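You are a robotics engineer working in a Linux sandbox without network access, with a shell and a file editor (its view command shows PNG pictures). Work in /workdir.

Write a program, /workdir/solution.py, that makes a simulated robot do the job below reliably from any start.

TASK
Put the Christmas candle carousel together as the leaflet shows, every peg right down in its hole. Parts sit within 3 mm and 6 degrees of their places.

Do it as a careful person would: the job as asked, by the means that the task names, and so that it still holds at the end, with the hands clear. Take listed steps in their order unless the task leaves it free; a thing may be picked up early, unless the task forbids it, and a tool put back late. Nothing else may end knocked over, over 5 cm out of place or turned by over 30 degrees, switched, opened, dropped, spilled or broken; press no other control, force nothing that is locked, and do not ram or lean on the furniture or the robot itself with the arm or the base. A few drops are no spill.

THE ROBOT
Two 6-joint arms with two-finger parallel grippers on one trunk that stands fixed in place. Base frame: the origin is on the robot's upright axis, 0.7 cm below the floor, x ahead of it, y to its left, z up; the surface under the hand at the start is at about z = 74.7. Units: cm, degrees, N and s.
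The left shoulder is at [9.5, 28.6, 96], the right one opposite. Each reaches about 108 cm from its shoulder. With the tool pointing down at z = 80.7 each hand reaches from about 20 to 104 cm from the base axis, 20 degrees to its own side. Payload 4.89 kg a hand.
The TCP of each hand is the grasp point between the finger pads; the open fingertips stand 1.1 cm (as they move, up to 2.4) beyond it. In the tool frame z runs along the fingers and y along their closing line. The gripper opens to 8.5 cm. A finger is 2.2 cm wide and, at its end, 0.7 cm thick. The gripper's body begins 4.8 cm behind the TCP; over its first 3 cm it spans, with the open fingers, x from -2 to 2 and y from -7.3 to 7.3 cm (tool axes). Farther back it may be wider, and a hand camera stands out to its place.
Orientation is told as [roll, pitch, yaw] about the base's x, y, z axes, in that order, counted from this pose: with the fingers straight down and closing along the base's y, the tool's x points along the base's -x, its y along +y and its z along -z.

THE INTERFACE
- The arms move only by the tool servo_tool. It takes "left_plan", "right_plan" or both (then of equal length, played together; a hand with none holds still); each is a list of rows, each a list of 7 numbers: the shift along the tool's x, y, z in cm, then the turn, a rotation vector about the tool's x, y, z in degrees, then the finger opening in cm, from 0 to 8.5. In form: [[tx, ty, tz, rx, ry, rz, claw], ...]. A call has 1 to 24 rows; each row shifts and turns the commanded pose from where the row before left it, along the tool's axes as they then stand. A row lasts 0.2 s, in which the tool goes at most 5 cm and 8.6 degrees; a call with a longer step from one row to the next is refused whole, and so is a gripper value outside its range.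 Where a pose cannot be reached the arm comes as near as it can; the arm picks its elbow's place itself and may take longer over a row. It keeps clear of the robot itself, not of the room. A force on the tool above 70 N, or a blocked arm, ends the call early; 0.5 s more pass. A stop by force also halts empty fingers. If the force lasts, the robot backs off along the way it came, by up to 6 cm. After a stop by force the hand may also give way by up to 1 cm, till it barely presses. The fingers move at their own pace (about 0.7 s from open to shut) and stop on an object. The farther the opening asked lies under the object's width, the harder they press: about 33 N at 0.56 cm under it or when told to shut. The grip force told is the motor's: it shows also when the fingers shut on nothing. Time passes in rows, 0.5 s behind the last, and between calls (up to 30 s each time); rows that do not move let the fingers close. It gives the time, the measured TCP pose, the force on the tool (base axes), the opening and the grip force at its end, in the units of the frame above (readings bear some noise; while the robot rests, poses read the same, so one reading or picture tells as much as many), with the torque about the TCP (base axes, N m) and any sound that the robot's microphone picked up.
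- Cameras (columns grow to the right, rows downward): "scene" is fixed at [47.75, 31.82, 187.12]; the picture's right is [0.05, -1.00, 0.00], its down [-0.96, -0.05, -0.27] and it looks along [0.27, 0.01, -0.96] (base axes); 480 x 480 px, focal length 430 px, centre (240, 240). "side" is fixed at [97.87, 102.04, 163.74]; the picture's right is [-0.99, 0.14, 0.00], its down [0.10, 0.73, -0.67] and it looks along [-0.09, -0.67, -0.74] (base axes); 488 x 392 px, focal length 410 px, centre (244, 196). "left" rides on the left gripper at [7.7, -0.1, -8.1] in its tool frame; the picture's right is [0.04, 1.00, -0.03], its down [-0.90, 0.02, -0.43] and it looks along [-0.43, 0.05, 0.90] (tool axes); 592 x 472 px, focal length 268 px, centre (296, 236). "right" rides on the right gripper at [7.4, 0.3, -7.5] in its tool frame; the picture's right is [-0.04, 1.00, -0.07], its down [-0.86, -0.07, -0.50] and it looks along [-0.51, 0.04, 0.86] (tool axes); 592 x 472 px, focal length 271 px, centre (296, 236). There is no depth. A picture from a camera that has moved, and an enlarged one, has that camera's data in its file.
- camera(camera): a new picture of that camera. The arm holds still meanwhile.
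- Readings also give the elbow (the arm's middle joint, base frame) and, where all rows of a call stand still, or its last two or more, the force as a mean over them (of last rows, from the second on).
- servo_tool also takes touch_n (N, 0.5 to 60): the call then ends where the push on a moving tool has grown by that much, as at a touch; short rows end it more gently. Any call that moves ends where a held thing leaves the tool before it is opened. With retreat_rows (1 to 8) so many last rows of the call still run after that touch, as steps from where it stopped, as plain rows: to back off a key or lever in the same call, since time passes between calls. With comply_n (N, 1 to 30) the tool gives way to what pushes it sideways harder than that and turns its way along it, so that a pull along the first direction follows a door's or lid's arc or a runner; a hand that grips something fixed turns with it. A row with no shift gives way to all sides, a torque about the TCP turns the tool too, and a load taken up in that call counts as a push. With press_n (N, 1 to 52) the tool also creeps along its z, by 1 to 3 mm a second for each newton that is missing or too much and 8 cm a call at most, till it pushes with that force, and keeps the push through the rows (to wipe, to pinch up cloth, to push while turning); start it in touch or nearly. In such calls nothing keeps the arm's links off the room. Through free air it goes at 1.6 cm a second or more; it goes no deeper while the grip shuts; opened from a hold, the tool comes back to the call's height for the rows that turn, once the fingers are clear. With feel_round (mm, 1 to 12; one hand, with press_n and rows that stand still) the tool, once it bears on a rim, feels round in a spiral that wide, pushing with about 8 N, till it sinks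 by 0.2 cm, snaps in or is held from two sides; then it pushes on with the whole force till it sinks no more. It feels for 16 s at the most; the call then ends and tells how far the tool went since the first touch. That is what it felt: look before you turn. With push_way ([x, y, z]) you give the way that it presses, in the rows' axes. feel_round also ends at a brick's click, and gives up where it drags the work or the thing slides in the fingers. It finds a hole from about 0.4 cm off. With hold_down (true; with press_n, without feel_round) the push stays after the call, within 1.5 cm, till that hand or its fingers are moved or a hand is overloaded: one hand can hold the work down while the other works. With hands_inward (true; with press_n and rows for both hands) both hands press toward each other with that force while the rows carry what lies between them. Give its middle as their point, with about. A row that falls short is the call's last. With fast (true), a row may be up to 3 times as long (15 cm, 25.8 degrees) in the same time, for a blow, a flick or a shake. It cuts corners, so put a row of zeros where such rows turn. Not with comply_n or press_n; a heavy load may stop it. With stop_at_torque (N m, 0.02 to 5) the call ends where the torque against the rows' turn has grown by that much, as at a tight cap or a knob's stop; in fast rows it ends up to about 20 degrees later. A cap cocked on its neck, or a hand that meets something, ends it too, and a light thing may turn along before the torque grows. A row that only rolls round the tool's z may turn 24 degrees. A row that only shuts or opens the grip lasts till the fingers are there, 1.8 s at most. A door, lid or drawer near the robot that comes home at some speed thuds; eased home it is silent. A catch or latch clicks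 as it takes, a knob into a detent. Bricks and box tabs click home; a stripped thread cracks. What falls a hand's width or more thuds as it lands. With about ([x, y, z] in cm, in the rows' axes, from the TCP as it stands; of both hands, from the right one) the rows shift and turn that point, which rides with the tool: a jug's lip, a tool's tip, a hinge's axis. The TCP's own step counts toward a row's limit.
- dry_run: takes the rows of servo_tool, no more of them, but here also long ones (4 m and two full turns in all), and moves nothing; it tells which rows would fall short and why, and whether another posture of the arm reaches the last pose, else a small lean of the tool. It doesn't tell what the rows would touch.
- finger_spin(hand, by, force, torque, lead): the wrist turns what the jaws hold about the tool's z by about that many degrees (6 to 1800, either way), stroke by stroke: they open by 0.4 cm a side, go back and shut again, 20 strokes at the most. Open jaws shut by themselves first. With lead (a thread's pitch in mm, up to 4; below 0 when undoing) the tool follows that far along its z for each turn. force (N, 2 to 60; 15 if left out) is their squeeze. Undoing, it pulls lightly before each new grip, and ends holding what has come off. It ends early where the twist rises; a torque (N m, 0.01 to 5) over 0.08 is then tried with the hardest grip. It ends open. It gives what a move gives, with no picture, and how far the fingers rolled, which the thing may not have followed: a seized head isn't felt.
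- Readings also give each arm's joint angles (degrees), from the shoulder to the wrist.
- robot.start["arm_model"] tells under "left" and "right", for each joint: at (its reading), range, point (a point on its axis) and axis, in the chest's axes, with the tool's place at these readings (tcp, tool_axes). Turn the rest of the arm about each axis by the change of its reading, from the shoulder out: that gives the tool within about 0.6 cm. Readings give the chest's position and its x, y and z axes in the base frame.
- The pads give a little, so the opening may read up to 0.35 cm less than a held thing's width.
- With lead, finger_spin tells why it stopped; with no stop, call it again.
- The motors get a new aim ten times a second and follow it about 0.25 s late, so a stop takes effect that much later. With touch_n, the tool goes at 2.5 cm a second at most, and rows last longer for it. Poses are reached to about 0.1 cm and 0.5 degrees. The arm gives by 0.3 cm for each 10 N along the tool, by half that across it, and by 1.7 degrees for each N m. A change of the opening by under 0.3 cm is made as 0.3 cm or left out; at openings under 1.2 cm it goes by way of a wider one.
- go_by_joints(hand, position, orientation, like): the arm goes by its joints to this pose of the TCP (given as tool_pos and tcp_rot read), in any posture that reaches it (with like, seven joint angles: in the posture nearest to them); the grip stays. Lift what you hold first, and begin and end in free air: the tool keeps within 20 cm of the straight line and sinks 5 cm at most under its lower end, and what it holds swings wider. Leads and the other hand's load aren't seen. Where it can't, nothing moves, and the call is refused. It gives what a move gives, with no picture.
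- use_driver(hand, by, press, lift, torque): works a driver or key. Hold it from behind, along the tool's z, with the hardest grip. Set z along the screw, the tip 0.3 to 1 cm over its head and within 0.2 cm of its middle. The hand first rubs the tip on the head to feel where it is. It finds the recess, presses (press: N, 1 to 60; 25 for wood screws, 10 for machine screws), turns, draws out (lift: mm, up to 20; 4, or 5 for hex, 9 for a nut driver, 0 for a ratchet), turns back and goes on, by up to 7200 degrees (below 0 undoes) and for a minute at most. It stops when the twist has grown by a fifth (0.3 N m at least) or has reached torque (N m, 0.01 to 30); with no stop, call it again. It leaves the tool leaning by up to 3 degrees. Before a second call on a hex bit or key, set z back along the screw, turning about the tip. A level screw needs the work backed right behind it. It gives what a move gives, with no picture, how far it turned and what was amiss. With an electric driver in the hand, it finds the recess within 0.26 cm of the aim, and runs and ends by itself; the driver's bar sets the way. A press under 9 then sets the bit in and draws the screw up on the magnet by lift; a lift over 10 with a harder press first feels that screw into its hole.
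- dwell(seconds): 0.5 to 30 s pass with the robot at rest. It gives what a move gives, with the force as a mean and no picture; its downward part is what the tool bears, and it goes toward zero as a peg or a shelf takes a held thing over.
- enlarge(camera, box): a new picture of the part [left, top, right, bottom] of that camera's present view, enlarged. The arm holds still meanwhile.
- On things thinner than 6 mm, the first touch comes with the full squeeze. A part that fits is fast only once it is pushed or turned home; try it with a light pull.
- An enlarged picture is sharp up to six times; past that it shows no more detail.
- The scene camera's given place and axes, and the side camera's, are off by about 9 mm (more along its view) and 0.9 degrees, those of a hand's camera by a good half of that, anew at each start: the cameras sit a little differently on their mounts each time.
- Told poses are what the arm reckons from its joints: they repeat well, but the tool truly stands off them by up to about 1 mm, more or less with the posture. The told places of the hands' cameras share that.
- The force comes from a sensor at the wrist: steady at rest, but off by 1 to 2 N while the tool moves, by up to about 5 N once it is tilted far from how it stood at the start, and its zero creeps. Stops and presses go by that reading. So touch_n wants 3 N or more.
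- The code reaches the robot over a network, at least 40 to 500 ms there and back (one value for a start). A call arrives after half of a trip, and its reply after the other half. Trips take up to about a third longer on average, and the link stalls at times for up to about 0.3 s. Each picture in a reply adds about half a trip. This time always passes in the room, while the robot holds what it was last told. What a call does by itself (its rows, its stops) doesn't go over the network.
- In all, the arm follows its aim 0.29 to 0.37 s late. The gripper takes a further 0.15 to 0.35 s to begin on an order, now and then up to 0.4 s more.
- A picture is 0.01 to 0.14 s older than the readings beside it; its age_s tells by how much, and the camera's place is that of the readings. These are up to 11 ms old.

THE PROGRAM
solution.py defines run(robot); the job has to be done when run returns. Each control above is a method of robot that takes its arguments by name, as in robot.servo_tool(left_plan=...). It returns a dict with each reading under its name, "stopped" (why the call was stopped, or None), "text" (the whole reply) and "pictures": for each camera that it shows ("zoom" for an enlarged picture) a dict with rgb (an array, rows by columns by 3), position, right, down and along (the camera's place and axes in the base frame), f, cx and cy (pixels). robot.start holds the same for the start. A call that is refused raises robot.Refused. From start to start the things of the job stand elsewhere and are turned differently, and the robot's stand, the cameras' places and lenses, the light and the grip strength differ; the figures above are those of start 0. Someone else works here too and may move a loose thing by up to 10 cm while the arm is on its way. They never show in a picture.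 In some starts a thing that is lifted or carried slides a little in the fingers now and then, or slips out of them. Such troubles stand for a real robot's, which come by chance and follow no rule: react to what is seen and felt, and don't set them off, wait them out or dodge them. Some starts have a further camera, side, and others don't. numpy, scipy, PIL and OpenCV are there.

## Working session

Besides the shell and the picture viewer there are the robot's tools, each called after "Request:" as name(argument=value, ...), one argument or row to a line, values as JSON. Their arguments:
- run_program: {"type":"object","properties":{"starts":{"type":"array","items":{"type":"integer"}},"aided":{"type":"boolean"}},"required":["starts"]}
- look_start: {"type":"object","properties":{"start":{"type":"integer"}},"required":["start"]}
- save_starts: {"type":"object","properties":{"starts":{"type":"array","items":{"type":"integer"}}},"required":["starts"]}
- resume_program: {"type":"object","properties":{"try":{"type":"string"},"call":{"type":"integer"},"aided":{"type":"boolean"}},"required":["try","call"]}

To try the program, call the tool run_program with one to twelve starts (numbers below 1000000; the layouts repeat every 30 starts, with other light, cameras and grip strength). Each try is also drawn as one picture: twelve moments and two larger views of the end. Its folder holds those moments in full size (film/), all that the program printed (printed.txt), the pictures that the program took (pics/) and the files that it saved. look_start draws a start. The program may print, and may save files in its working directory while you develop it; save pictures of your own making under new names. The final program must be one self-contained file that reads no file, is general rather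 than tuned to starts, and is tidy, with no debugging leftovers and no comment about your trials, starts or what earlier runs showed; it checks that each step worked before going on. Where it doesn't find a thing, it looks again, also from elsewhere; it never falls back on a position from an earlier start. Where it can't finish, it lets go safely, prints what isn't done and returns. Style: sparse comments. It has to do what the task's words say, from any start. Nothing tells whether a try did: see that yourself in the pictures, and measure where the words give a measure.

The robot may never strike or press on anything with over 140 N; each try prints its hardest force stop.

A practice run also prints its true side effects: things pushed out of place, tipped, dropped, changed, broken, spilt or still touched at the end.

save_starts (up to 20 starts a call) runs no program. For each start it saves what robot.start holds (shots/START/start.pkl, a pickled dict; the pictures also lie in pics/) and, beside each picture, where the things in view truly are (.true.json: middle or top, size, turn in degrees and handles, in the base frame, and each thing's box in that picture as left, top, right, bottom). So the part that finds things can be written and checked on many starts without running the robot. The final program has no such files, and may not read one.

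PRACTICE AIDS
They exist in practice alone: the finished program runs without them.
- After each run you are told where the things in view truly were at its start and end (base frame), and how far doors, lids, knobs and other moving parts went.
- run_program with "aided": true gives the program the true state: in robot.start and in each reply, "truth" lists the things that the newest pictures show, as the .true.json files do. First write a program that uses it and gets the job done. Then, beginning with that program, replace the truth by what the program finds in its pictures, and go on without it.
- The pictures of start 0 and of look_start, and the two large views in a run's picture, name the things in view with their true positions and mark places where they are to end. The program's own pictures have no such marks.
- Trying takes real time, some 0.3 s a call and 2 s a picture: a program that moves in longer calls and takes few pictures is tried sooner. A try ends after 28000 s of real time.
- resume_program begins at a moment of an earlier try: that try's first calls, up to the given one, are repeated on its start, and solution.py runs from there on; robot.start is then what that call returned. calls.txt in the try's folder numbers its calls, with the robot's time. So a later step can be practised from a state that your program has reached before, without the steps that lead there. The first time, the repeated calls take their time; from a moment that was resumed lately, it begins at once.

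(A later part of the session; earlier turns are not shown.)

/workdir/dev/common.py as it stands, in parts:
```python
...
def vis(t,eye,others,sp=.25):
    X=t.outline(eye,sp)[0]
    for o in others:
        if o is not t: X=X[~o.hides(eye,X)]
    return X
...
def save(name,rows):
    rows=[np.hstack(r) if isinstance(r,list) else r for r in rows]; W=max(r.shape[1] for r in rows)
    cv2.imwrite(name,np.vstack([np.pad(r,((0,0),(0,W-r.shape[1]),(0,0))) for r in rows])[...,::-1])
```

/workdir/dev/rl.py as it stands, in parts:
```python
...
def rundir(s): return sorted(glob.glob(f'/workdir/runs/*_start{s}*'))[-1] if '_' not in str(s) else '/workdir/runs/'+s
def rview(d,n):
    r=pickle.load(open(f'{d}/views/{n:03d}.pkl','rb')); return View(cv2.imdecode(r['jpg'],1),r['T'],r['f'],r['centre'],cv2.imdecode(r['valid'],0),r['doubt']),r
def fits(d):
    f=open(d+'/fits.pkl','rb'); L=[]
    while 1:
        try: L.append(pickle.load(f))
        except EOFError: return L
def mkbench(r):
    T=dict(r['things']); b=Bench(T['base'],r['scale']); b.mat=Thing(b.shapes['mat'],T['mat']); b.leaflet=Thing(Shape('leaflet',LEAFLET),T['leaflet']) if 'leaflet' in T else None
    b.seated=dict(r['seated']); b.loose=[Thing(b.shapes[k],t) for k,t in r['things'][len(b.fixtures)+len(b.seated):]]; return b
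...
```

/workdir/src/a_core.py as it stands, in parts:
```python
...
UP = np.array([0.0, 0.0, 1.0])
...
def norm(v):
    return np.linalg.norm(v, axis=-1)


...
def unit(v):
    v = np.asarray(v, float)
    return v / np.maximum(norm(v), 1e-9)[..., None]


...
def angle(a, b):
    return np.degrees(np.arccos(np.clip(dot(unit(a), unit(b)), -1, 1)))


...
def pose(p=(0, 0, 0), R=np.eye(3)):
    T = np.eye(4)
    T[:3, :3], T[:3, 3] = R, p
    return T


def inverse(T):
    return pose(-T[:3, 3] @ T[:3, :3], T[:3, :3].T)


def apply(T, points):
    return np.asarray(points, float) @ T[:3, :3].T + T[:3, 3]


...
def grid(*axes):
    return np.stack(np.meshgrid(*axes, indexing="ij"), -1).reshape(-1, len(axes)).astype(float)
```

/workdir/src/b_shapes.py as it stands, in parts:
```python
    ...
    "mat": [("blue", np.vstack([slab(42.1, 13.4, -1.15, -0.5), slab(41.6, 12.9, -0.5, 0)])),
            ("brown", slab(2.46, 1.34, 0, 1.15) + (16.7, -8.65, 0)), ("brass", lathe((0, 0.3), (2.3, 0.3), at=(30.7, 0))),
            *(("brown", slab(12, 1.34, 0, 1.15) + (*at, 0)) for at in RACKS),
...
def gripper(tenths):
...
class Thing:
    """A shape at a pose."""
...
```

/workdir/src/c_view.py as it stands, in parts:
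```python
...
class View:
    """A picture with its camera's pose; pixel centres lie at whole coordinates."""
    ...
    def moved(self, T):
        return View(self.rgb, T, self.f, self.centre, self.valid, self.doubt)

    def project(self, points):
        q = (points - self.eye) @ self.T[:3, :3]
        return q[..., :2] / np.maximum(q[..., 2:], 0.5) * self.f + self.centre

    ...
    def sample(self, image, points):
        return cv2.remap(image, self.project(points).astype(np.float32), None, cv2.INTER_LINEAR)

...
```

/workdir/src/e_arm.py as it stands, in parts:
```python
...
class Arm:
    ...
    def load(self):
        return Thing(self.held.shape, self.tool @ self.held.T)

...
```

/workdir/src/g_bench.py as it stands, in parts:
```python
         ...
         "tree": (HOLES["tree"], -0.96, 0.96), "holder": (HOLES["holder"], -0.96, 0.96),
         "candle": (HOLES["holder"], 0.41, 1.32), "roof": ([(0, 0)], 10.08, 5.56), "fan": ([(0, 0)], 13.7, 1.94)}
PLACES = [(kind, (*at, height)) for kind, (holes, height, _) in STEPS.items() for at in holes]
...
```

View /workdir/v/a.png

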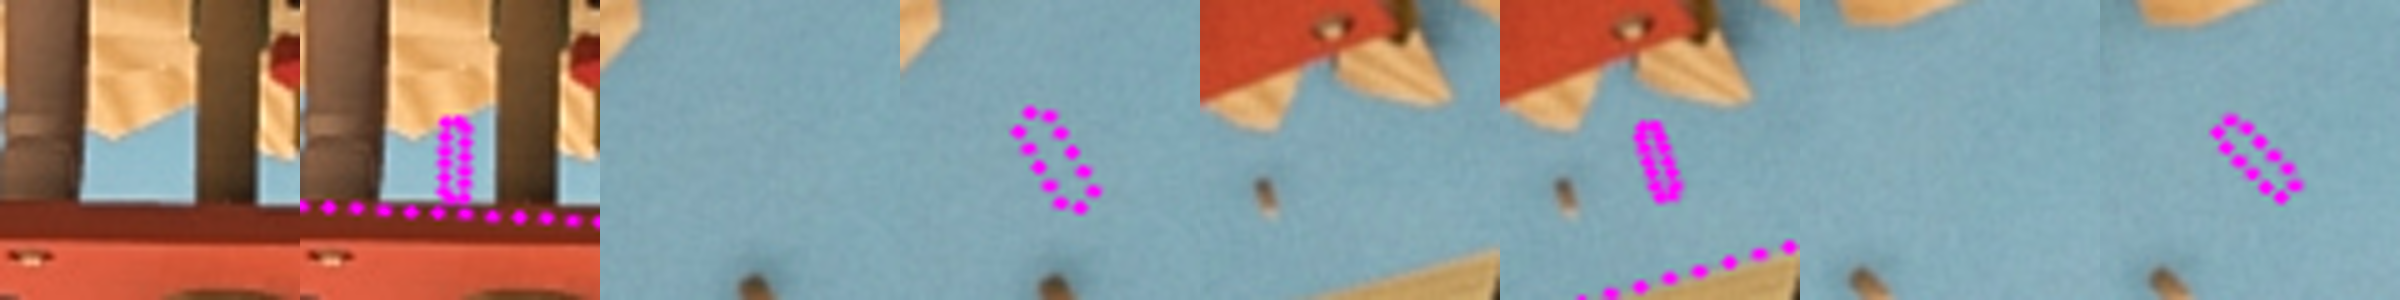

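View /workdir/runs/014_start60/film.png

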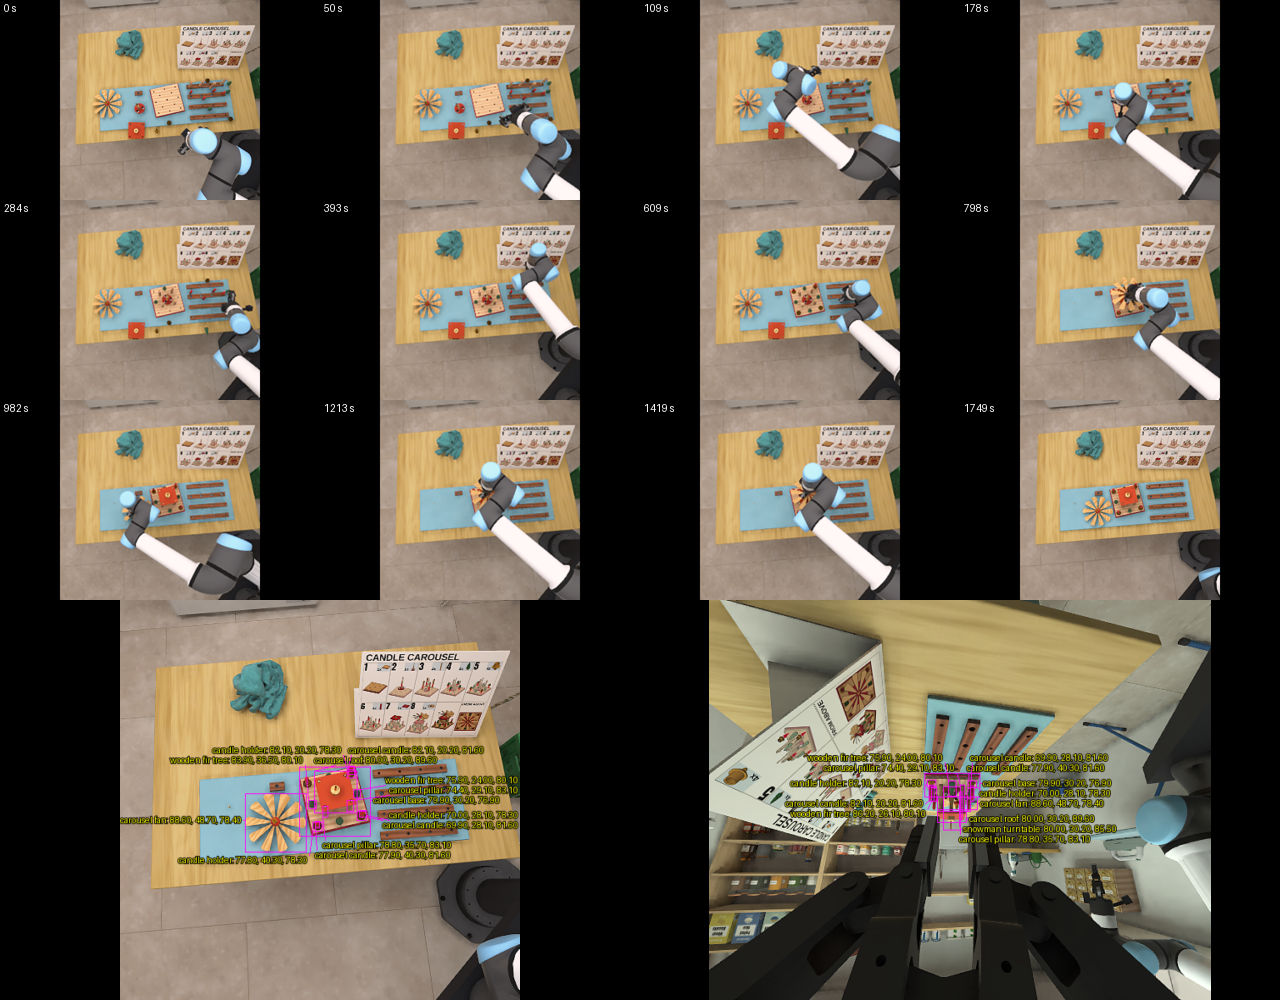

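```bash
cd /workdir && cat > /tmp/a.py <<'E'
import sys; sys.path.insert(0,'/workdir/dev')
from rl import *
for s in (60,76,82):
    d=rundir(s)
    f=sorted(glob.glob(d+'/survey*.pkl'),key=lambda x:int(x.split('survey')[-1][:-4]))[0]
    r=pickle.load(open(f,'rb')); b=mkbench(r)
    fan=[t for t in b.loose if t.kind=='fan'][0]
    print(s,(inverse(b.mat.T)@fan.T)[:3,3]/b.scale)
for f in sorted(glob.glob('/workdir/dev/lay*.pkl')):
    b=mkbench(pickle.load(open(f,'rb'))); fan=[t for t in b.loose if t.kind=='fan'][0]
    print(f,(inverse(b.mat.T)@fan.T)[:3,3]/b.scale, angle(fan.axis,UP))
E
python3 /tmp/a.py; cat dev/x_first.py; ls dev; sed -n 420,428p runs/014_start60/calls.txt | cut -c1-200
```

```text
60 [36.81 -3.49 -0.03]
76 [ 37.31 -10.37  -0.13]
82 [37.04 -5.84 -0.12]
/workdir/dev/lay0.pkl [36.81 -3.47 -0.04] 1.1058945866399836
/workdir/dev/lay1.pkl [38.07  1.27 -0.13] 0.013715670538271833
/workdir/dev/lay10.pkl [41.78 -2.52 -0.03] 0.13303995025281945
/workdir/dev/lay13.pkl [39.23 -6.7  -0.18] 0.869301684660754
/workdir/dev/lay14.pkl [39.17 -1.05 -0.17] 0.3594515235071581
/workdir/dev/lay15.pkl [35.27 -2.44 -0.11] 1.8166124916295252
/workdir/dev/lay16.pkl [ 37.34 -10.35  -0.09] 0.1802355332481219
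/workdir/dev/lay2.pkl [38.83  0.91 -0.18] 0.5802372716621913
/workdir/dev/lay20.pkl [33.15  4.71 -0.15] 0.4724544375259642
/workdir/dev/lay22.pkl [37.09 -5.85 -0.04] 1.0011126959159953
/workdir/dev/lay24.pkl [40.54 -0.16 -0.04] 1.088064356471224
/workdir/dev/lay27.pkl [37.61 -8.73 -0.01] 0.3186314804243631
/workdir/dev/lay3.pkl [ 35.13 -12.66  -0.13] 0.3110867750632524
/workdir/dev/lay8.pkl [39.16 -8.56 -0.21] 0.11772283087010685
/workdir/dev/lay9.pkl [39.98 -8.16 -0.1 ] 0.5916021107162406

def _adv(self):
    self.get_acquainted(); b=self.bench
    keep=[p for p in b.loose if angle(p.axis,UP)>58 and p.kind!='pillar']
    for p in keep:
        place=[q for q in b.open_places if q[0]==p.kind][0]
        self.take(p,self.station_site(p.kind)); self.regrip((b.base.T@b.seat(place),self.terrain())); self.put_in(place)
    return True
Job.advance=_adv; PATIENCE=1
basic.py
cal0.py
cal1.py
col.py
collect.py
common.py
data.py
lay0.pkl
lay1.pkl
lay10.pkl
lay13.pkl
lay14.pkl
lay15.pkl
lay16.pkl
lay2.pkl
lay20.pkl
lay22.pkl
lay24.pkl
lay27.pkl
lay3.pkl
lay8.pkl
lay9.pkl
log.py
param.py
rl.py
show.py
sum.py
t1.py
t2.py
t3.py
t4.py
t5.py
t6.py
t7.py
t8.py
t9.py
x_drag.py
x_first.py
x_order.py
420 736.5 s servo_tool
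421 736.7 s enlarge
422 737.1 s enlarge
423 739.0 s servo_tool
424 742.0 s servo_tool
425 744.2 s servo_tool
426 745.7 s servo_tool
427 746.9 s servo_tool
428 747.3 s enlarge
```

```bash
cd /workdir && cat > /tmp/a.py <<'E'
import sys; sys.path.insert(0,'/workdir/dev')
from rl import *
rows=[]
for s in (60,76,82):
    d=rundir(s)
    f=sorted(glob.glob(d+'/survey*.pkl'),key=lambda x:int(x.split('survey')[-1][:-4]))[2]
    r=pickle.load(open(f,'rb')); b=mkbench(r); ims=[]
    for n in r['ids']:
        v,_=rview(d,n)
        P=apply(b.mat.T,grid(np.arange(26.7,34.7,.04),np.arange(-4,4,.04),[0])*b.scale).reshape(200,200,3)
        im=v.sample(v.rgb,P)
        for k in range(0,200,25): im[k,:]//=2; im[:,k]//=2
        ims.append(im)
    rows.append(ims)
save('v/a.png',rows)
E
python3 /tmp/a.py
```

```text
Traceback (most recent call last):
  File "/tmp/a.py", line 10, in <module>
    P=apply(b.mat.T,grid(np.arange(26.7,34.7,.04),np.arange(-4,4,.04),[0])*b.scale).reshape(200,200,3)
ValueError: cannot reshape array of size 120600 into shape (200,200,3)
```

View /workdir/v/a.png

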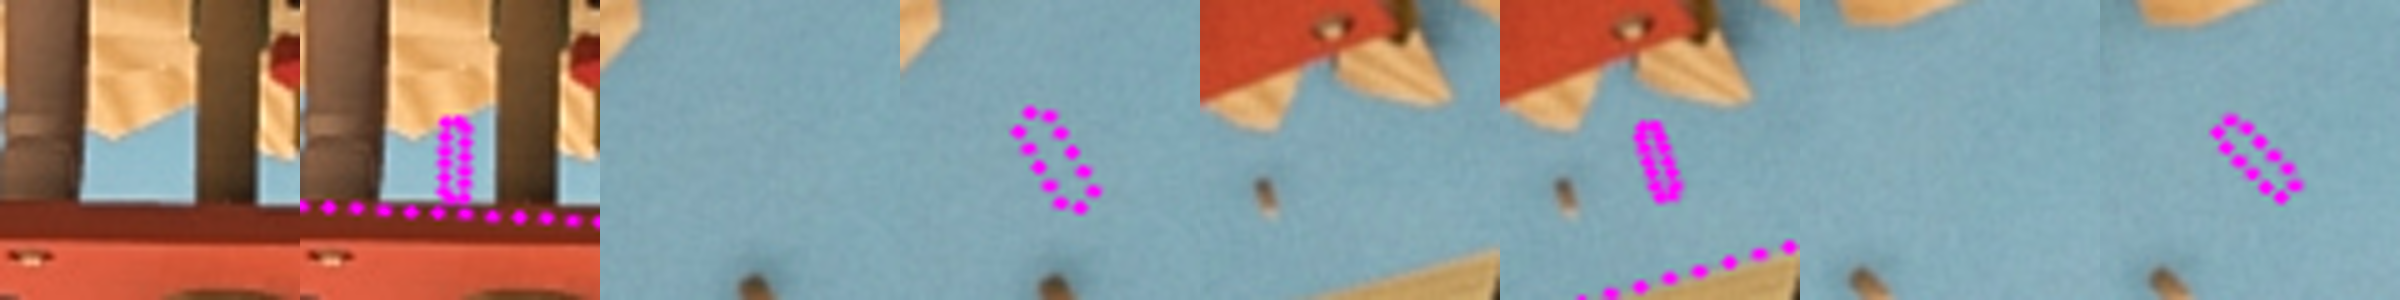

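```bash
cd /workdir && sed -i 's/np.arange(26.7,34.7,.04),np.arange(-4,4,.04)/26.7+np.arange(200)*.04,np.arange(200)*.04-4/' /tmp/a.py && python3 /tmp/a.py
```

```text
(no output)
```

View /workdir/v/a.png

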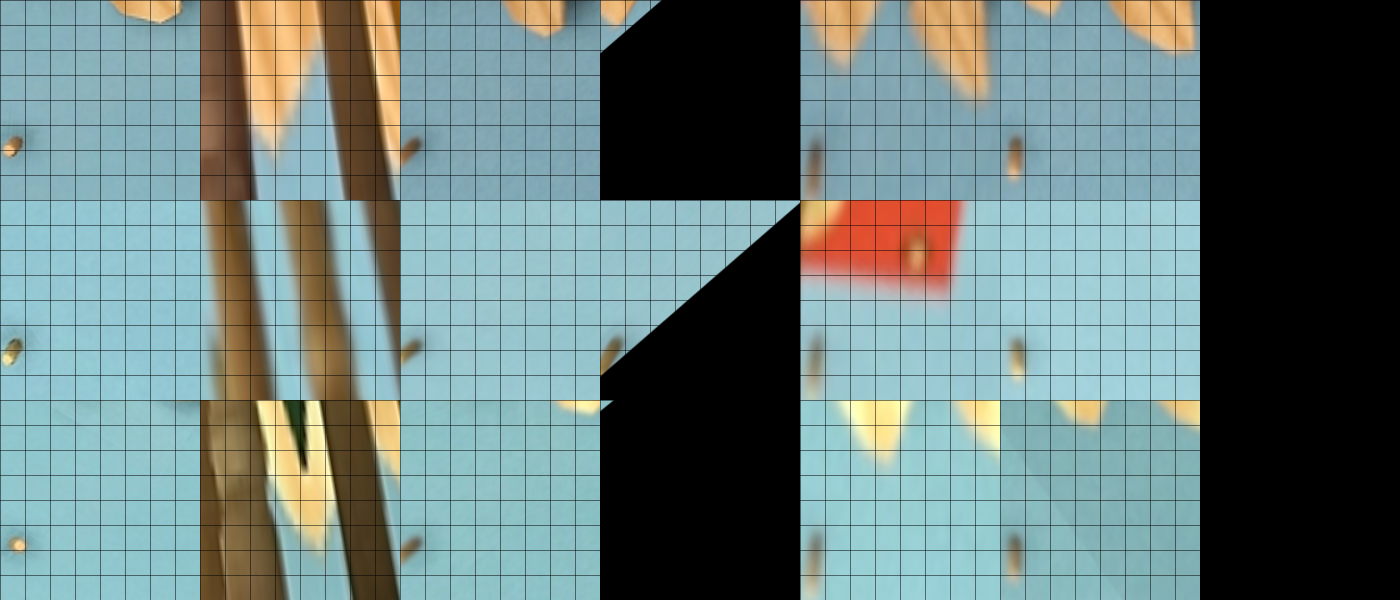

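```bash
cd /workdir && sed -i 's/("brass", lathe((0, 0.3), (2.3, 0.3), at=(30.7, 0)))/("wood", lathe((0, 0.3), (1.3, 0.3), at=(32.45, -3.35)))/' src/b_shapes.py && sed -i 's/"fan": (\[(0, 0)\], 13.7, 1.94)/"fan": ([(0, 0)], 14.25, 1.39)/' src/g_bench.py && cut -c1-900 runs/014_start80/log.txt | head -120
```

```text
[49 58 75]    fit get_acquainted mat [2, 4, 6, 8, 10] d [-0.14 -0.19 -0.13] [-0.  -0.   0.1] sup 0.58 shown 3.61
[49 58 75]    fit aligned group [1] d [-0.09  0.18  0.75] [-1.1  0.3  0.1] sup 0.67 shown 1.00
[55 58 88]    fit aligned group [16] d [-0.34  0.29 -0.05] [-0.3  0.   0.2] sup 0.61 shown 1.00
[55 58 88] find_parts 
[55 58 113]    views [2, 4, 6, 8, 10, 1, 16] scale 1.025 base@[95.7 11.4 76.2] t0 mat z 75.21 seated 0 loose 19 roof@[89.9 30.5 76.4] t1 m0.77; fan@[111.4  40.7  77.5] t0 m0.72; turntable@[109.   19.1  83.8] t0 m0.66; tree@[ 61.1 -14.3  78.3] t0 m0.81; tree@[86.9 -1.8 78.3] t1 m0.80; tree@[76.6  7.1 78.3] t0 m0.79; tree@[57.6 -7.7 78.3] t0 m0.77; candle@[ 66.4 -15.4  78.2] t2 m0.67; candle@[ 71.3 -10.5  78.3] t2 m0.63; candle@[73.9 -4.8 78.4] t1 m0.54; candle@[79.3  0.7 78.3] t1 m0.52; holder@[62.2  4.5 76.5] t1 m0.74; holder@[79.9 22.1 76.5] t1 m0.71; holder@[54.9  0.2 75.1] t47 m0.71; holder@[75.4 11.6 76.5] t2 m0.67; pillar@[ 68.4 -20.   81.4] t0 m0.75; pillar@[ 81.  -10.6  81.6] t0 m0.74; pillar@[85.9 -5.8 81.6] t0 m0.74; pillar@[ 76.1 -15.5  81.6] t0 m0.73
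[55 58 114]    fit aligned group [1] d [-0.01  0.01  0.02] [-0.  0.  0.] sup 0.85 shown 0.99
[55 58 114]    fit aligned group [16] d [-0.02  0.01  0.02] [0.  0.1 0. ] sup 0.75 shown 0.98
[55 58 114] move_base
[55 58 114] park roof@[89.9 30.5 76.4] t1 
[55 58 114] take roof@[89.9 30.5 76.4] t1
[58 89 137]    fit examine roof [17, 18] d [ 0.01  0.02 -0.  ] [ 0.1 -0.   0.1] sup 0.82 shown 1.77
[60 93 140]    fit take roof [17, 18, 19] d [-0.01 -0.03  0.03] [ 0.1  0.  -0. ] sup 0.79 shown 2.60
[60 93 140]    fit take roof [19] d [ 0.06 -0.05 -0.05] [ 0.2  0.3 -0. ] sup 0.81 shown 0.83
[62 96 143]    servo {'touch_n': 6}  F [-0.2, 0.0, 0.2] w 4.37
[62 96 143] seize roof@[89.9 30.5 76.4] t0 
[63 99 148]     left w 2.52 F [-0.4  0.   0. ]
[63 99 148]    -> lean 0 w 2.52 q [  1.  -0.  -0. -19.]
[63 99 148] set_down  
[65 107 162]    servo {'touch_n': 4} stopped in row 11  F [-0.5, 0.1, 0.8] w 2.52
[65 107 162]    FULL stopped in row 11 (left hand): the force on the tool changed by as much as was asked; the commanded pose now lies on the row's line, as far along as the tool got
[66 109 164] move_base
[66 109 164] park holder@[79.9 22.1 76.5] t1 
[66 109 164] take holder@[79.9 22.1 76.5] t1
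[70 118 174]    fit examine holder [20, 21] d [ 0.01 -0.05  0.02] [-3.6  1.2 -0. ] sup 0.76 shown 2.00
[72 121 177]    fit take holder [20, 21, 22] d [0.04 0.05 0.01] [ 2.2 -2.3  0. ] sup 0.77 shown 3.00
[72 121 177]    fit take holder [22] d [ 0.03 -0.   -0.04] [ 0.2 -0.4 -0. ] sup 0.88 shown 1.00
[74 125 180]    servo {'touch_n': 6}  F [-0.4, 0.5, -0.1] w 3.55
[74 125 180] seize holder@[79.9 22.1 76.5] t1 
[75 128 185]     left w 1.99 F [-0.3  0.5  0. ]
[75 128 185]    -> lean 0 w 1.99 q [-5.  1. -1.  3.]
[75 128 185] set_down  
[76 132 192] !! SETBACK the arm stopped: it fell short time_s: 132.0 left_tool_pos: [51.96, -24.27, 87.5] left_tcp_rot: [-0.8, -1.1, -44.2] left_ft_force: [0.1, 0.7, -0.3] left_moment: [-0.1, 0.02, -0.01] left_width: 1.96 left_grip_force: 82.4 left_joint angles: [45.5, 48.6, 0.0, 60.2, 109.9, 89.3, 1.2] left_elbow: [27.8, 18.8, 124.11] left hand out of reach, approached as far as the arm can: row 15 (row 15: the arm would meet the other arm; short by 1.0 cm and 1.0 degrees) right_tool_pos: [42.79, -23.91, 106.97] right_tcp_rot: [-0.6, -44.9, 63.8] right_ft_force: [-2.7, 1.5, 0.5] right_moment: [-0.2, -0.25, -0.29] right_width: 8.52 right_grip_force: 0.0 right_joint angles: [-21.8, -31.5, 0.0, 134.8, 108.5, 45.3, -83.2] right_elbow: [-14.4, -33.1, 132.2] left joints allow a turn about the tool's z of: [170.0, -170.0] chest position: [-0.01, 0.01, 95.99] chest axes: [[1.0, -0.0001, 0.0], [
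[76 132 192] set_down 
[78 139 203]    servo {'touch_n': 4} stopped in row 10  F [0.0, 0.2, 1.2] w 1.92
[79 141 205] survey
[120 180 255]    fit find_base group [23, 24, 25, 26, 27, 28, 29] d [0.02 0.   0.01] [ 0.1 -0.2  0. ] sup 0.82 shown 6.54
[120 180 255] find_parts 
[120 180 256]    views [23, 24, 25, 26, 27, 28, 29] scale 1.025 base@[95.7 11.4 76.2] t0 mat z 75.21 seated 0 loose 19 fan@[111.4  40.7  77.5] t0 m0.72; turntable@[109.   19.1  83.8] t0 m0.68; tree@[ 61.1 -14.3  78.3] t0 m0.82; tree@[86.9 -1.8 78.3] t1 m0.80; tree@[76.7  7.1 78.3] t0 m0.78; tree@[57.7 -7.8 78.3] t0 m0.77; candle@[ 66.4 -15.5  78.3] t2 m0.65; candle@[ 71.3 -10.5  78.2] t1 m0.65; candle@[73.9 -4.8 78.4] t1 m0.54; candle@[79.3  0.7 78.3] t0 m0.55; holder@[62.2  4.5 76.6] t1 m0.73; holder@[54.9  0.2 75.1] t47 m0.69; holder@[75.4 11.6 76.5] t1 m0.67; pillar@[ 68.4 -20.   81.4] t0 m0.74; pillar@[ 81.  -10.6  81.5] t0 m0.73; pillar@[85.9 -5.8 81.5] t0 m0.73; pillar@[ 76.1 -15.5  81.5] t0 m0.74; roof@[ 49.2 -18.3  75.3] t0 m0.78; holder@[80.7 26.7 75.4] t0 m0.77
[120 180 256] move_base
[120 180 257] park holder@[80.7 26.7 75.4] t0 
[120 180 257] take holder@[80.7 26.7 75.4] t0
[123 188 264]    fit examine holder [30, 31] d [ 0.01 -0.05 -0.  ] [-1.9  0.8 -0. ] sup 0.84 shown 2.00
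[125 192 268]    fit take holder [30, 31, 32] d [0.02 0.04 0.02] [ 1.4 -1.7  0. ] sup 0.83 shown 3.00
[125 192 268]    fit take holder [32] d [ 0.03 -0.   -0.04] [ 0.1 -0.4 -0. ] sup 0.87 shown 1.00
[127 196 271]    servo {'touch_n': 6}  F [-0.1, 0.5, 0.3] w 3.55
[127 196 271] seize holder@[80.8 26.7 75.4] t1 
[128 198 274]     left w 1.92 F [-0.4  0.2  0.4]
[128 198 274]    -> lean 0 w 1.92 q [-1.  1. -0. -3.]
[128 198 274] set_down  
[130 206 287]    servo {'touch_n': 4} stopped in row 11  F [-0.1, -0.3, -0.2] w 1.92
[131 208 289] move_base
[135 222 304]    servo {'touch_n': 6}  F [-3.6, 2.4, -0.8] w 8.52
[136 226 313]    servo {'touch_n': 18}  F [-0.8, -1.4, 2.9] w 8.52
[137 230 323]    servo {'touch_n': 18}  F [-0.1, -1.4, 7.0] w 8.52
[138 231 325] survey
[179 270 374]    fit find_base group [33, 34, 35, 36, 37, 38, 39] d [-0.03 -0.12 -0.03] [ 0.3 -0.  -0.1] sup 0.81 shown 6.23
[179 270 374] find_parts 
[179 270 375]    views [33, 34, 35, 36, 37, 38, 39] scale 1.025 base@[86.3 21.6 76.2] t0 mat z 75.21 seated 0 loose 19 fan@[111.4  40.7  77.5] t0 m0.73; turntable@[109.   19.1  83.8] t0 m0.68; tree@[ 61.1 -14.3  78.3] t0 m0.80; tree@[86.9 -1.8 78.3] t0 m0.80; tree@[76.6  7.1 78.3] t0 m0.78; tree@[57.6 -7.7 78.3] t0 m0.77; candle@[ 66.3 -15.5  78.3] t2 m0.66; candle@[ 71.2 -10.6  78.3] t1 m0.64; candle@[73.8 -4.8 78.3] t0 m0.55; candle@[79.2  0.7 78.3] t1 m0.57; holder@[62.2  4.5 76.5] t1 m0.73; holder@[54.9  0.2 75.1] t47 m0.70; holder@[75.4 11.7 76.5] t2 m0.67; pillar@[ 68.4 -20.   81.4] t0 m0.73; pillar@[ 81.  -10.6  81.5] t0 m0.74; pillar@[85.9 -5.8 81.5] t0 m0.74; pillar@[ 76.  -15.5  81.5] t0 m0.74; roof@[ 49.2 -18.2  75.3] t0 m0.77; holder@[ 37.5 -15.   75.2] t2 m0.60
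[179 270 375] move_base
[179 270 375] park tree@[76.6  7.1 78.3] t0 
[179 270 375] take tree@[76.6  7.1 78.3] t0
[182 278 384]    fit examine tree [40, 41] d [-0.   -0.    0.04] [ 0.1  0.  -0. ] sup 0.83 shown 1.96
[184 282 388]    fit take tree [40, 41, 42] d [ 0.02  0.01 -0.02] [-0.2  0.2 -0. ] sup 0.86 shown 2.96
[184 282 388]    fit take tree [42] d [-0.    0.02  0.04] [-0.1  0.1 -0. ] sup 0.90 shown 1.00
[186 287 392]    servo {'touch_n': 6}  F [-0.1, 0.1, 0.5] w 4.08
[186 287 392] seize tree@[76.6  7.1 78.3] t0 
[187 289 396]     left w 2.44 F [-0.1  0.7  0.5]
[187 289 396]    -> lean 5 w 2.44 q [-18.  -3.   5. -58.]
[187 289 396] set_down  
[189 296 406]    servo {'touch_n': 4} stopped in row 11  F [0.3, 0.4, 0.6] w 2.44
[190 297 408] move_base
[190 297 409] park holder@[75.4 11.7 76.5] t2 
[190 297 409] take holder@[75.4 11.7 76.5] t2
[194 302 416]    fit examine holder [43, 44] d [-0.01 -0.18 -0.06] [-5.3  0.9  0. ] sup 0.67 shown 1.95
[196 307 420]    fit take holder [43, 44, 45] d [0.06 0.17 0.09] [ 5.3 -2.7  0. ] sup 0.71 shown 2.95
[196 307 420]    fit take holder [45] d [ 0.02 -0.01 -0.04] [ 0.2 -0.4  0. ] sup 0.88 shown 1.00
[198 311 424]    servo {'touch_n': 6}  F [-0.3, -0.2, 0.3] w 3.52
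[198 311 424] seize holder@[75.5 11.6 76.6] t2 
[199 314 429]     left w 1.96 F [-0.4  0.1  0. ]
[199 314 429]    -> lean 0 w 1.96 q [-13.   2.  -1.   8.]
[199 314 429] set_down  
[200 318 437] !! SETBACK the arm stopped: it fell short time_s: 318.1 left_tool_pos: [53.26, -28.88, 87.13] left_tcp_rot: [-1.1, -1.6, -50.3] left_ft_force: [0.2, 0.6, -0.2] left_moment: [-0.1, 0.04, -0.02] left_width: 1.96 left_grip_force: 82.9 left_joint angles: [46.9, 55.9, 0.0, 47.1, 104.5, 88.8, -3.4] left_elbow: [29.5, 15.81, 119.8] left hand out of reach, approached as far as the arm can: row 14 (row 14: the arm would meet the other arm; short by 3.3 cm and 0.0 degrees) right_tool_pos: [42.79, -23.91, 106.97] right_tcp_rot: [-0.6, -44.9, 63.8] right_ft_force: [-2.0, 1.0, 0.2] right_moment: [-0.12, -0.17, -0.21] right_width: 8.52 right_grip_force: 0.1 right_joint angles: [-21.8, -31.5, 0.0, 134.8, 108.5, 45.3, -83.2] right_elbow: [-14.41, -33.13, 132.2] left joints allow a turn about the tool's z of: [0.0, -170.0] chest position: [-0.01, 0.01, 95.99] chest axes: [[1.0, -0.0001, 0.0
[200 318 437] set_down 
[201 320 440] !! SETBACK the arm stopped: it fell short time_s: 319.7 left_tool_pos: [53.28, -28.85, 87.15] left_tcp_rot: [-1.1, -1.6, -50.3] left_ft_force: [0.2, 0.7, -0.1] left_moment: [-0.1, 0.04, -0.02] left_width: 1.96 left_grip_force: 83.1 left_joint angles: [46.9, 55.9, 0.0, 47.1, 104.5, 88.8, -3.4] left_elbow: [29.49, 15.81, 119.91] left hand out of reach, approached as far as the arm can: row 1 (row 1: the arm would meet the other arm; short by 1.8 cm and 0.0 degrees) right_tool_pos: [42.8, -23.9, 106.97] right_tcp_rot: [-0.6, -44.9, 63.8] right_ft_force: [-2.6, 1.3, 0.1] right_moment: [-0.13, -0.22, -0.27] right_width: 8.52 right_grip_force: 0.1 right_joint angles: [-21.8, -31.5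, 0.0, 134.8, 108.5, 45.3, -83.2] right_elbow: [-14.41, -33.13, 132.2] left joints allow a turn about the tool's z of: [0.0, -170.0] chest position: [-0.01, 0.01, 95.99] chest axes: [[1.0, 0.0, 0.0], [0.
[201 320 440] set_down 
[202 321 442] !! SETBACK the arm stopped: it fell short time_s: 321.3 left_tool_pos: [53.28, -28.85, 87.14] left_tcp_rot: [-1.1, -1.6, -50.3] left_ft_force: [0.3, 0.8, -0.2] left_moment: [-0.12, 0.06, -0.02] left_width: 1.96 left_grip_force: 82.6 left_joint angles: [46.9, 55.9, 0.0, 47.1, 104.5, 88.8, -3.4] left_elbow: [29.49, 15.81, 119.91] left hand out of reach, approached as far as the arm can: row 1 (row 1: the arm would meet the other arm; short by 1.8 cm and 0.0 degrees) right_tool_pos: [42.8, -23.9, 106.97] right_tcp_rot: [-0.6, -44.9, 63.8] right_ft_force: [-2.4, 1.2, -0.2] right_moment: [-0.1, -0.23, -0.25] right_width: 8.52 right_grip_force: 0.0 right_joint angles: [-21.8, -31.5, 0.0, 134.8, 108.5, 45.3, -83.2] right_elbow: [-14.41, -33.13, 132.2] left joints allow a turn about the tool's z of: [0.0, -170.0] chest position: [-0.01, 0.01, 95.99] chest axes: [[1.0, 0.0, 0.0], [0
[202 321 442] set_down 
[203 323 445] !! SETBACK the arm stopped: it fell short time_s: 322.9 left_tool_pos: [53.28, -28.85, 87.14] left_tcp_rot: [-1.1, -1.6, -50.3] left_ft_force: [0.2, 0.8, -0.2] left_moment: [-0.12, 0.04, -0.03] left_width: 1.96 left_grip_force: 83.0 left_joint angles: [46.9, 55.9, 0.0, 47.1, 104.5, 88.8, -3.4] left_elbow: [29.49, 15.81, 119.91] left hand out of reach, approached as far as the arm can: row 1 (row 1: the arm would meet the other arm; short by 1.8 cm and 0.0 degrees) right_tool_pos: [42.8, -23.9, 106.97] right_tcp_rot: [-0.6, -44.9, 63.8] right_ft_force: [-2.3, 1.1, -0.3] right_moment: [-0.07, -0.22, -0.24] right_width: 8.52 right_grip_force: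 0.0 right_joint angles: [-21.8, -31.5, 0.0, 134.8, 108.5, 45.3, -83.2] right_elbow: [-14.41, -33.13, 132.2] left joints allow a turn about the tool's z of: [0.0, -170.0] chest position: [-0.01, 0.01, 95.99] chest axes: [[1.0, 0.0, 0.0], [
[203 323 445] set_down 
[204 324 448] !! SETBACK the arm stopped: it fell short time_s: 324.4 left_tool_pos: [53.28, -28.85, 87.15] left_tcp_rot: [-1.1, -1.6, -50.3] left_ft_force: [0.4, 0.7, -0.3] left_moment: [-0.1, 0.07, -0.03] left_width: 1.96 left_grip_force: 82.7 left_joint angles: [46.9, 55.9, 0.0, 47.1, 104.5, 88.8, -3.4] left_elbow: [29.49, 15.81, 119.91] left hand out of reach, approached as far as the arm can: row 1 (row 1: the arm would meet the other arm; short by 1.8 cm and 0.0 degrees) right_tool_pos: [42.8, -23.9, 106.97] right_tcp_rot: [-0.6, -44.9, 63.8] right_ft_force: [-2.2, 1.0, -0.1] right_moment: [-0.1, -0.2, -0.22] right_width: 8.52 right_grip_force: 0.2 right_joint angles: [-21.8, -31.5, 0.0, 134.8, 108.5, 45.3, -83.2] right_elbow: [-14.41, -33.13, 132.2] left joints allow a turn about the tool's z of: [0.0, -170.0] chest position: [-0.01, 0.01, 95.99] chest axes: [[1.0, 0.0, 0.0], [0.0
[204 324 448] set_down 
[205 326 451] !! SETBACK the arm stopped: it fell short time_s: 326.1 left_tool_pos: [53.28, -28.85, 87.15] left_tcp_rot: [-1.1, -1.6, -50.3] left_ft_force: [0.2, 0.7, -0.2] left_moment: [-0.1, 0.05, -0.02] left_width: 1.96 left_grip_force: 82.7 left_joint angles: [46.9, 55.9, 0.0, 47.1, 104.5, 88.8, -3.4] left_elbow: [29.49, 15.81, 119.91] left hand out of reach, approached as far as the arm can: row 1 (row 1: the arm would meet the other arm; short by 1.8 cm and 0.0 degrees) right_tool_pos: [42.8, -23.9, 106.97] right_tcp_rot: [-0.6, -44.9, 63.8] right_ft_force: [-2.4, 1.1, -0.2] right_moment: [-0.1, -0.23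, -0.25] right_width: 8.52 right_grip_force: 0.0 right_joint angles: [-21.8, -31.5, 0.0, 134.8, 108.5, 45.3, -83.2] right_elbow: [-14.41, -33.13, 132.2] left joints allow a turn about the tool's z of: [0.0, -170.0] chest position: [-0.01, 0.01, 95.99] chest axes: [[1.0, 0.0, 0.0], [0.
[205 326 451] end cpu 41
```

```bash
cd /workdir && for s in 60 76 82; do echo == $s; awk '/take /{c=0} /take holder/{c=1} c==1' runs/014_start$s/log.txt | grep -e "find_held" -e "->" -e "fit take holder .*,"| cut -c1-130; done
```

```text
== 60
[222 393 572]    fit take holder [69, 70, 71] d [ 0.02  0.01 -0.  ] [ 0.7 -0.9  0. ] sup 0.85 shown 3.00
[225 399 581]    -> lean 10 w 1.96 q [-22. -10.  -0.  -1.]
[228 404 592]    fit find_held holder [72, 73] d [ 0.08 -0.03  0.  ] [ 0.2 -3.5  0. ] sup 0.72 shown 1.36
[230 409 601]    -> True off [-0.05 -0.08  0.03] q [  5. -10.  -9.  40.]
[237 420 617]    fit take holder [74, 75, 76] d [0.04 0.   0.01] [ 0.4 -1.8  0. ] sup 0.78 shown 2.98
[240 426 626]    -> lean 5 w 1.96 q [11.  6. -1.  4.]
[243 431 635]    fit find_held holder [77, 78] d [0.07 0.   0.11] [-0.1 -4.1  0. ] sup 0.66 shown 1.03
[245 436 643]    -> True off [-0.07  0.05  0.16] q [ 10.   1.  -1. -63.]
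[252 448 659]    fit take holder [79, 80, 81] d [0.03 0.02 0.03] [ 0.7 -1.2 -0. ] sup 0.82 shown 3.00
[255 453 668]    -> lean 5 w 1.96 q [-24.   6.   0.   3.]
[258 459 679]    fit find_held holder [82, 83] d [ 0.05  0.1  -0.04] [-0.1 -2.5  0. ] sup 0.74 shown 1.38
[260 463 687]    -> True off [ 0.06 -0.1  -0.04] q [-7.  0.  2. 83.]
[267 477 705]    fit take holder [84, 85, 86] d [-0.01 -0.04  0.06] [-0.9 -2.   0. ] sup 0.85 shown 3.00
[270 483 712]    -> lean 100 w 1.96 q [ 22.   4.  -7. -61.]
[275 494 731]    fit find_held holder [87, 88] d [-0.07 -0.08 -0.08] [ 0.1 -0.8  0. ] sup 0.86 shown 1.59
[285 514 761]    fit take holder [89, 90, 91] d [ 0.01 -0.01 -0.02] [-0.5 -1.2 -0. ] sup 0.82 shown 2.37
[288 520 769]    -> lean 20 w 1.92 q [  4. -40. -35.  22.]
[293 530 786]    fit find_held holder [92, 93] d [ 0.1   0.03 -0.06] [-0.1 -1.3  0. ] sup 0.78 shown 1.21
[295 535 794]    -> True off [-0.04  0.04 -0.03] q [-1. 19.  2.  7.]
== 76
[229 363 547]    fit take holder [70, 71, 72] d [0.06 0.12 0.05] [ 3.4 -2.1  0. ] sup 0.74 shown 3.00
[232 366 552]    -> lean 5 w 1.84 q [-4. -2. -1. -9.]
[235 371 562]    fit find_held holder [73, 74] d [ 0.08  0.01 -0.07] [ 0.1 -0.6  0. ] sup 0.68 shown 1.23
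[237 374 567]    -> False off [-0.04  0.02  0.86] q [ 2. -5. -2. 14.]
[241 378 574]    fit find_held holder [75, 76] d [-0.03 -0.01  0.01] [-0.   0.9  0. ] sup 0.67 shown 1.26
[243 382 584]    -> True off [ 0.01 -0.03 -0.01] q [ 2. -4. -2. 24.]
[250 392 598]    fit take holder [77, 78, 79] d [0.06 0.1  0.09] [ 2.1 -0.9 -0. ] sup 0.75 shown 3.00
[253 397 606]    -> lean 0 w 1.84 q [-24.   1.   0.   6.]
[256 402 615]    fit find_held holder [80, 81] d [ 0.01  0.25 -0.15] [-0.1 -3.3  0. ] sup 0.65 shown 1.34
[258 405 621]    -> False off [-0.05 -0.02  0.77] q [-4. -1. -3. 79.]
[263 413 633]    fit find_held holder [82, 83] d [-0.1   0.22  0.23] [-0.1  2.1  0. ] sup 0.69 shown 1.09
[265 417 640]    -> True off [ 0.   -0.02  0.11] q [ -5.  -0.   1. -60.]
[272 427 654]    fit take holder [84, 85, 86] d [-0.01  0.11  0.11] [ 1.4 -0.6 -0. ] sup 0.75 shown 3.00
[275 431 662]    -> lean 0 w 1.81 q [-28.   1.   0.  45.]
[279 438 677]    fit find_held holder [87, 88] d [ 0.04 -0.16 -0.06] [-0.1 -4.   0. ] sup 0.68 shown 1.18
[281 441 684]    -> False off [-0.   -0.03  0.66] q [   8.    1.    4. -103.]
[286 450 702]    fit find_held holder [89, 90] d [0.01 0.02 0.02] [-0.  -0.5  0. ] sup 0.71 shown 0.94
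[294 462 729]    -> True off [0.09 0.19 0.06] q [11.  0. -5. 94.]
[301 473 745]    fit take holder [91, 92, 93] d [0.08 0.08 0.15] [-0.3 -1.2 -0. ] sup 0.75 shown 2.90
[304 478 750]    -> lean 0 w 1.84 q [-36.   1.  -1.   4.]
[307 483 758]    fit find_held holder [94, 95] d [ 0.06  0.01 -0.02] [-0.  -1.8 -0. ] sup 0.67 shown 1.07
[309 486 764]    -> True off [-0.02 -0.06  0.1 ] q [ 4. -2. -0. -8.]
== 82
[229 345 534]    fit take holder [70, 71, 72] d [0.03 0.   0.01] [-0.1 -1.4  0. ] sup 0.82 shown 2.95
[232 349 539]    -> lean 10 w 2.0 q [-26.  -7.  -5.  34.]
[235 354 548]    fit find_held holder [73, 74] d [ 0.04  0.1  -0.04] [-0.1 -4.8  0. ] sup 0.67 shown 1.35
[237 357 553]    -> False off [0.01 0.   0.9 ] q [  4. -13.  -8.  31.]
[241 361 560]    fit find_held holder [75, 76] d [ 0.02  0.03 -0.03] [-0.  -2.1  0. ] sup 0.62 shown 1.41
[253 376 596]    -> True off [-0.08  0.28  0.04] q [  5. -13. -11.  40.]
[260 387 612]    fit take holder [77, 78, 79] d [0.02 0.   0.01] [ 0.7 -1.2  0. ] sup 0.82 shown 2.94
[263 391 618]    -> lean 5 w 1.96 q [-30.   6.   1.   4.]
[266 396 628]    fit find_held holder [80, 81] d [ 0.03  0.08 -0.02] [-0.1 -1.5  0. ] sup 0.72 shown 1.43
[268 400 636]    -> True off [-0.03  0.03  0.  ] q [-8.  1.  4. 74.]
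[275 410 650]    fit take holder [82, 83, 84] d [0.04 0.02 0.02] [ 0.8 -0.6  0. ] sup 0.81 shown 2.95
[278 414 658]    -> lean 5 w 1.96 q [-25.   6.  -0.  -2.]
[281 420 667]    fit find_held holder [85, 86] d [ 0.06 -0.15 -0.03] [ 0.  -4.6  0. ] sup 0.65 shown 0.93
[283 422 673]    -> False off [-0.07  0.03  0.96] q [ 10.   0.  -0. -74.]
[287 429 685]    fit find_held holder [87, 88] d [ 0.06  0.09 -0.19] [-0.   1.8 -0. ] sup 0.68 shown 0.95
[301 446 725]    -> False off [ 0.14 -0.14  0.79] q [ 9.  2.  1. 37.]
[305 452 737]    fit find_held holder [89, 90] d [ 0.   -0.02  0.  ] [ 0.  -0.6 -0. ] sup 0.66 shown 0.96
[309 458 750]    -> True off [ 0.26 -0.06 -0.13] q [ 10.   1.  -2. -74.]
[316 468 763]    fit take holder [91, 92, 93] d [ 0.04  0.01 -0.02] [ 0.6 -0.5  0. ] sup 0.67 shown 3.00
[319 472 770]    -> lean 25 w 1.96 q [-17. -19.  10. -26.]
[322 476 778]    fit find_held holder [94, 95] d [ 0.01  0.   -0.04] [-0.1 -0.   0. ] sup 0.76 shown 1.21
[324 479 786]    -> True off [ 0.01  0.05 -0.02] q [ 1. 25.  2.  5.]
```

```bash
cd /workdir && cat > dev/zoomfit.py <<'E'
# zoomfit.py START call [call...] : crops around the fitted part, raw and with outline
from rl import *
d=rundir(sys.argv[1]); rows=[]; R=float(os.environ.get('R',2.6)); S=int(os.environ.get('S',330))
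for call,who,kind,T,ids,Ts in fits(d):
    if str(call) in sys.argv[2:] and who in ('find_held','examine') or (who=='take' and len(ids)>1 and str(call) in sys.argv[2:]):
        row=[]
        for n,VT in zip(ids,Ts):
            v,r=rview(d,n); v=v.moved(VT); b=mkbench(r); t=Thing(b.shapes[kind],T); c=t.centre
            ahead=unit(c-v.eye); right=unit(np.cross(ahead,UP)); Rm=np.c_[right,np.cross(ahead,right),ahead]; f=S/2/R*norm(c-v.eye); K=lambda f,c:np.array([[f,0,c[0]],[0,f,c[1]],[0,0,1]])
            im=cv2.warpPerspective(v.rgb,K(f,[S/2]*2)@Rm.T@v.T[:3,:3]@np.linalg.inv(K(v.f,v.centre)),(S,S),flags=cv2.INTER_CUBIC)
            w=View(im,pose(v.eye,Rm),f,[S/2]*2,None); im2=im.copy(); hand=Thing(gripper(round(r['width']*10)),r['tool'])
            for u in w.project(vis(t,v.eye,[hand],.15)): cv2.circle(im2,tuple(int(x) for x in (u*16).round()),16,(255,0,255),-1,cv2.LINE_AA,4)
            for u in w.project(vis(hand,v.eye,[t],.15)): cv2.circle(im2,tuple(int(x) for x in (np.clip(u,-99,999)*16).round()),16,(0,255,0),-1,cv2.LINE_AA,4)
            row+=[im,im2]
        rows.append(row)
save('v/a.png',rows)
E
python3 dev/zoomfit.py 82 235 281 287 && cp v/a.png v/b.png && python3 dev/zoomfit.py 76 235 256 279
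```

```text
(no output)
```

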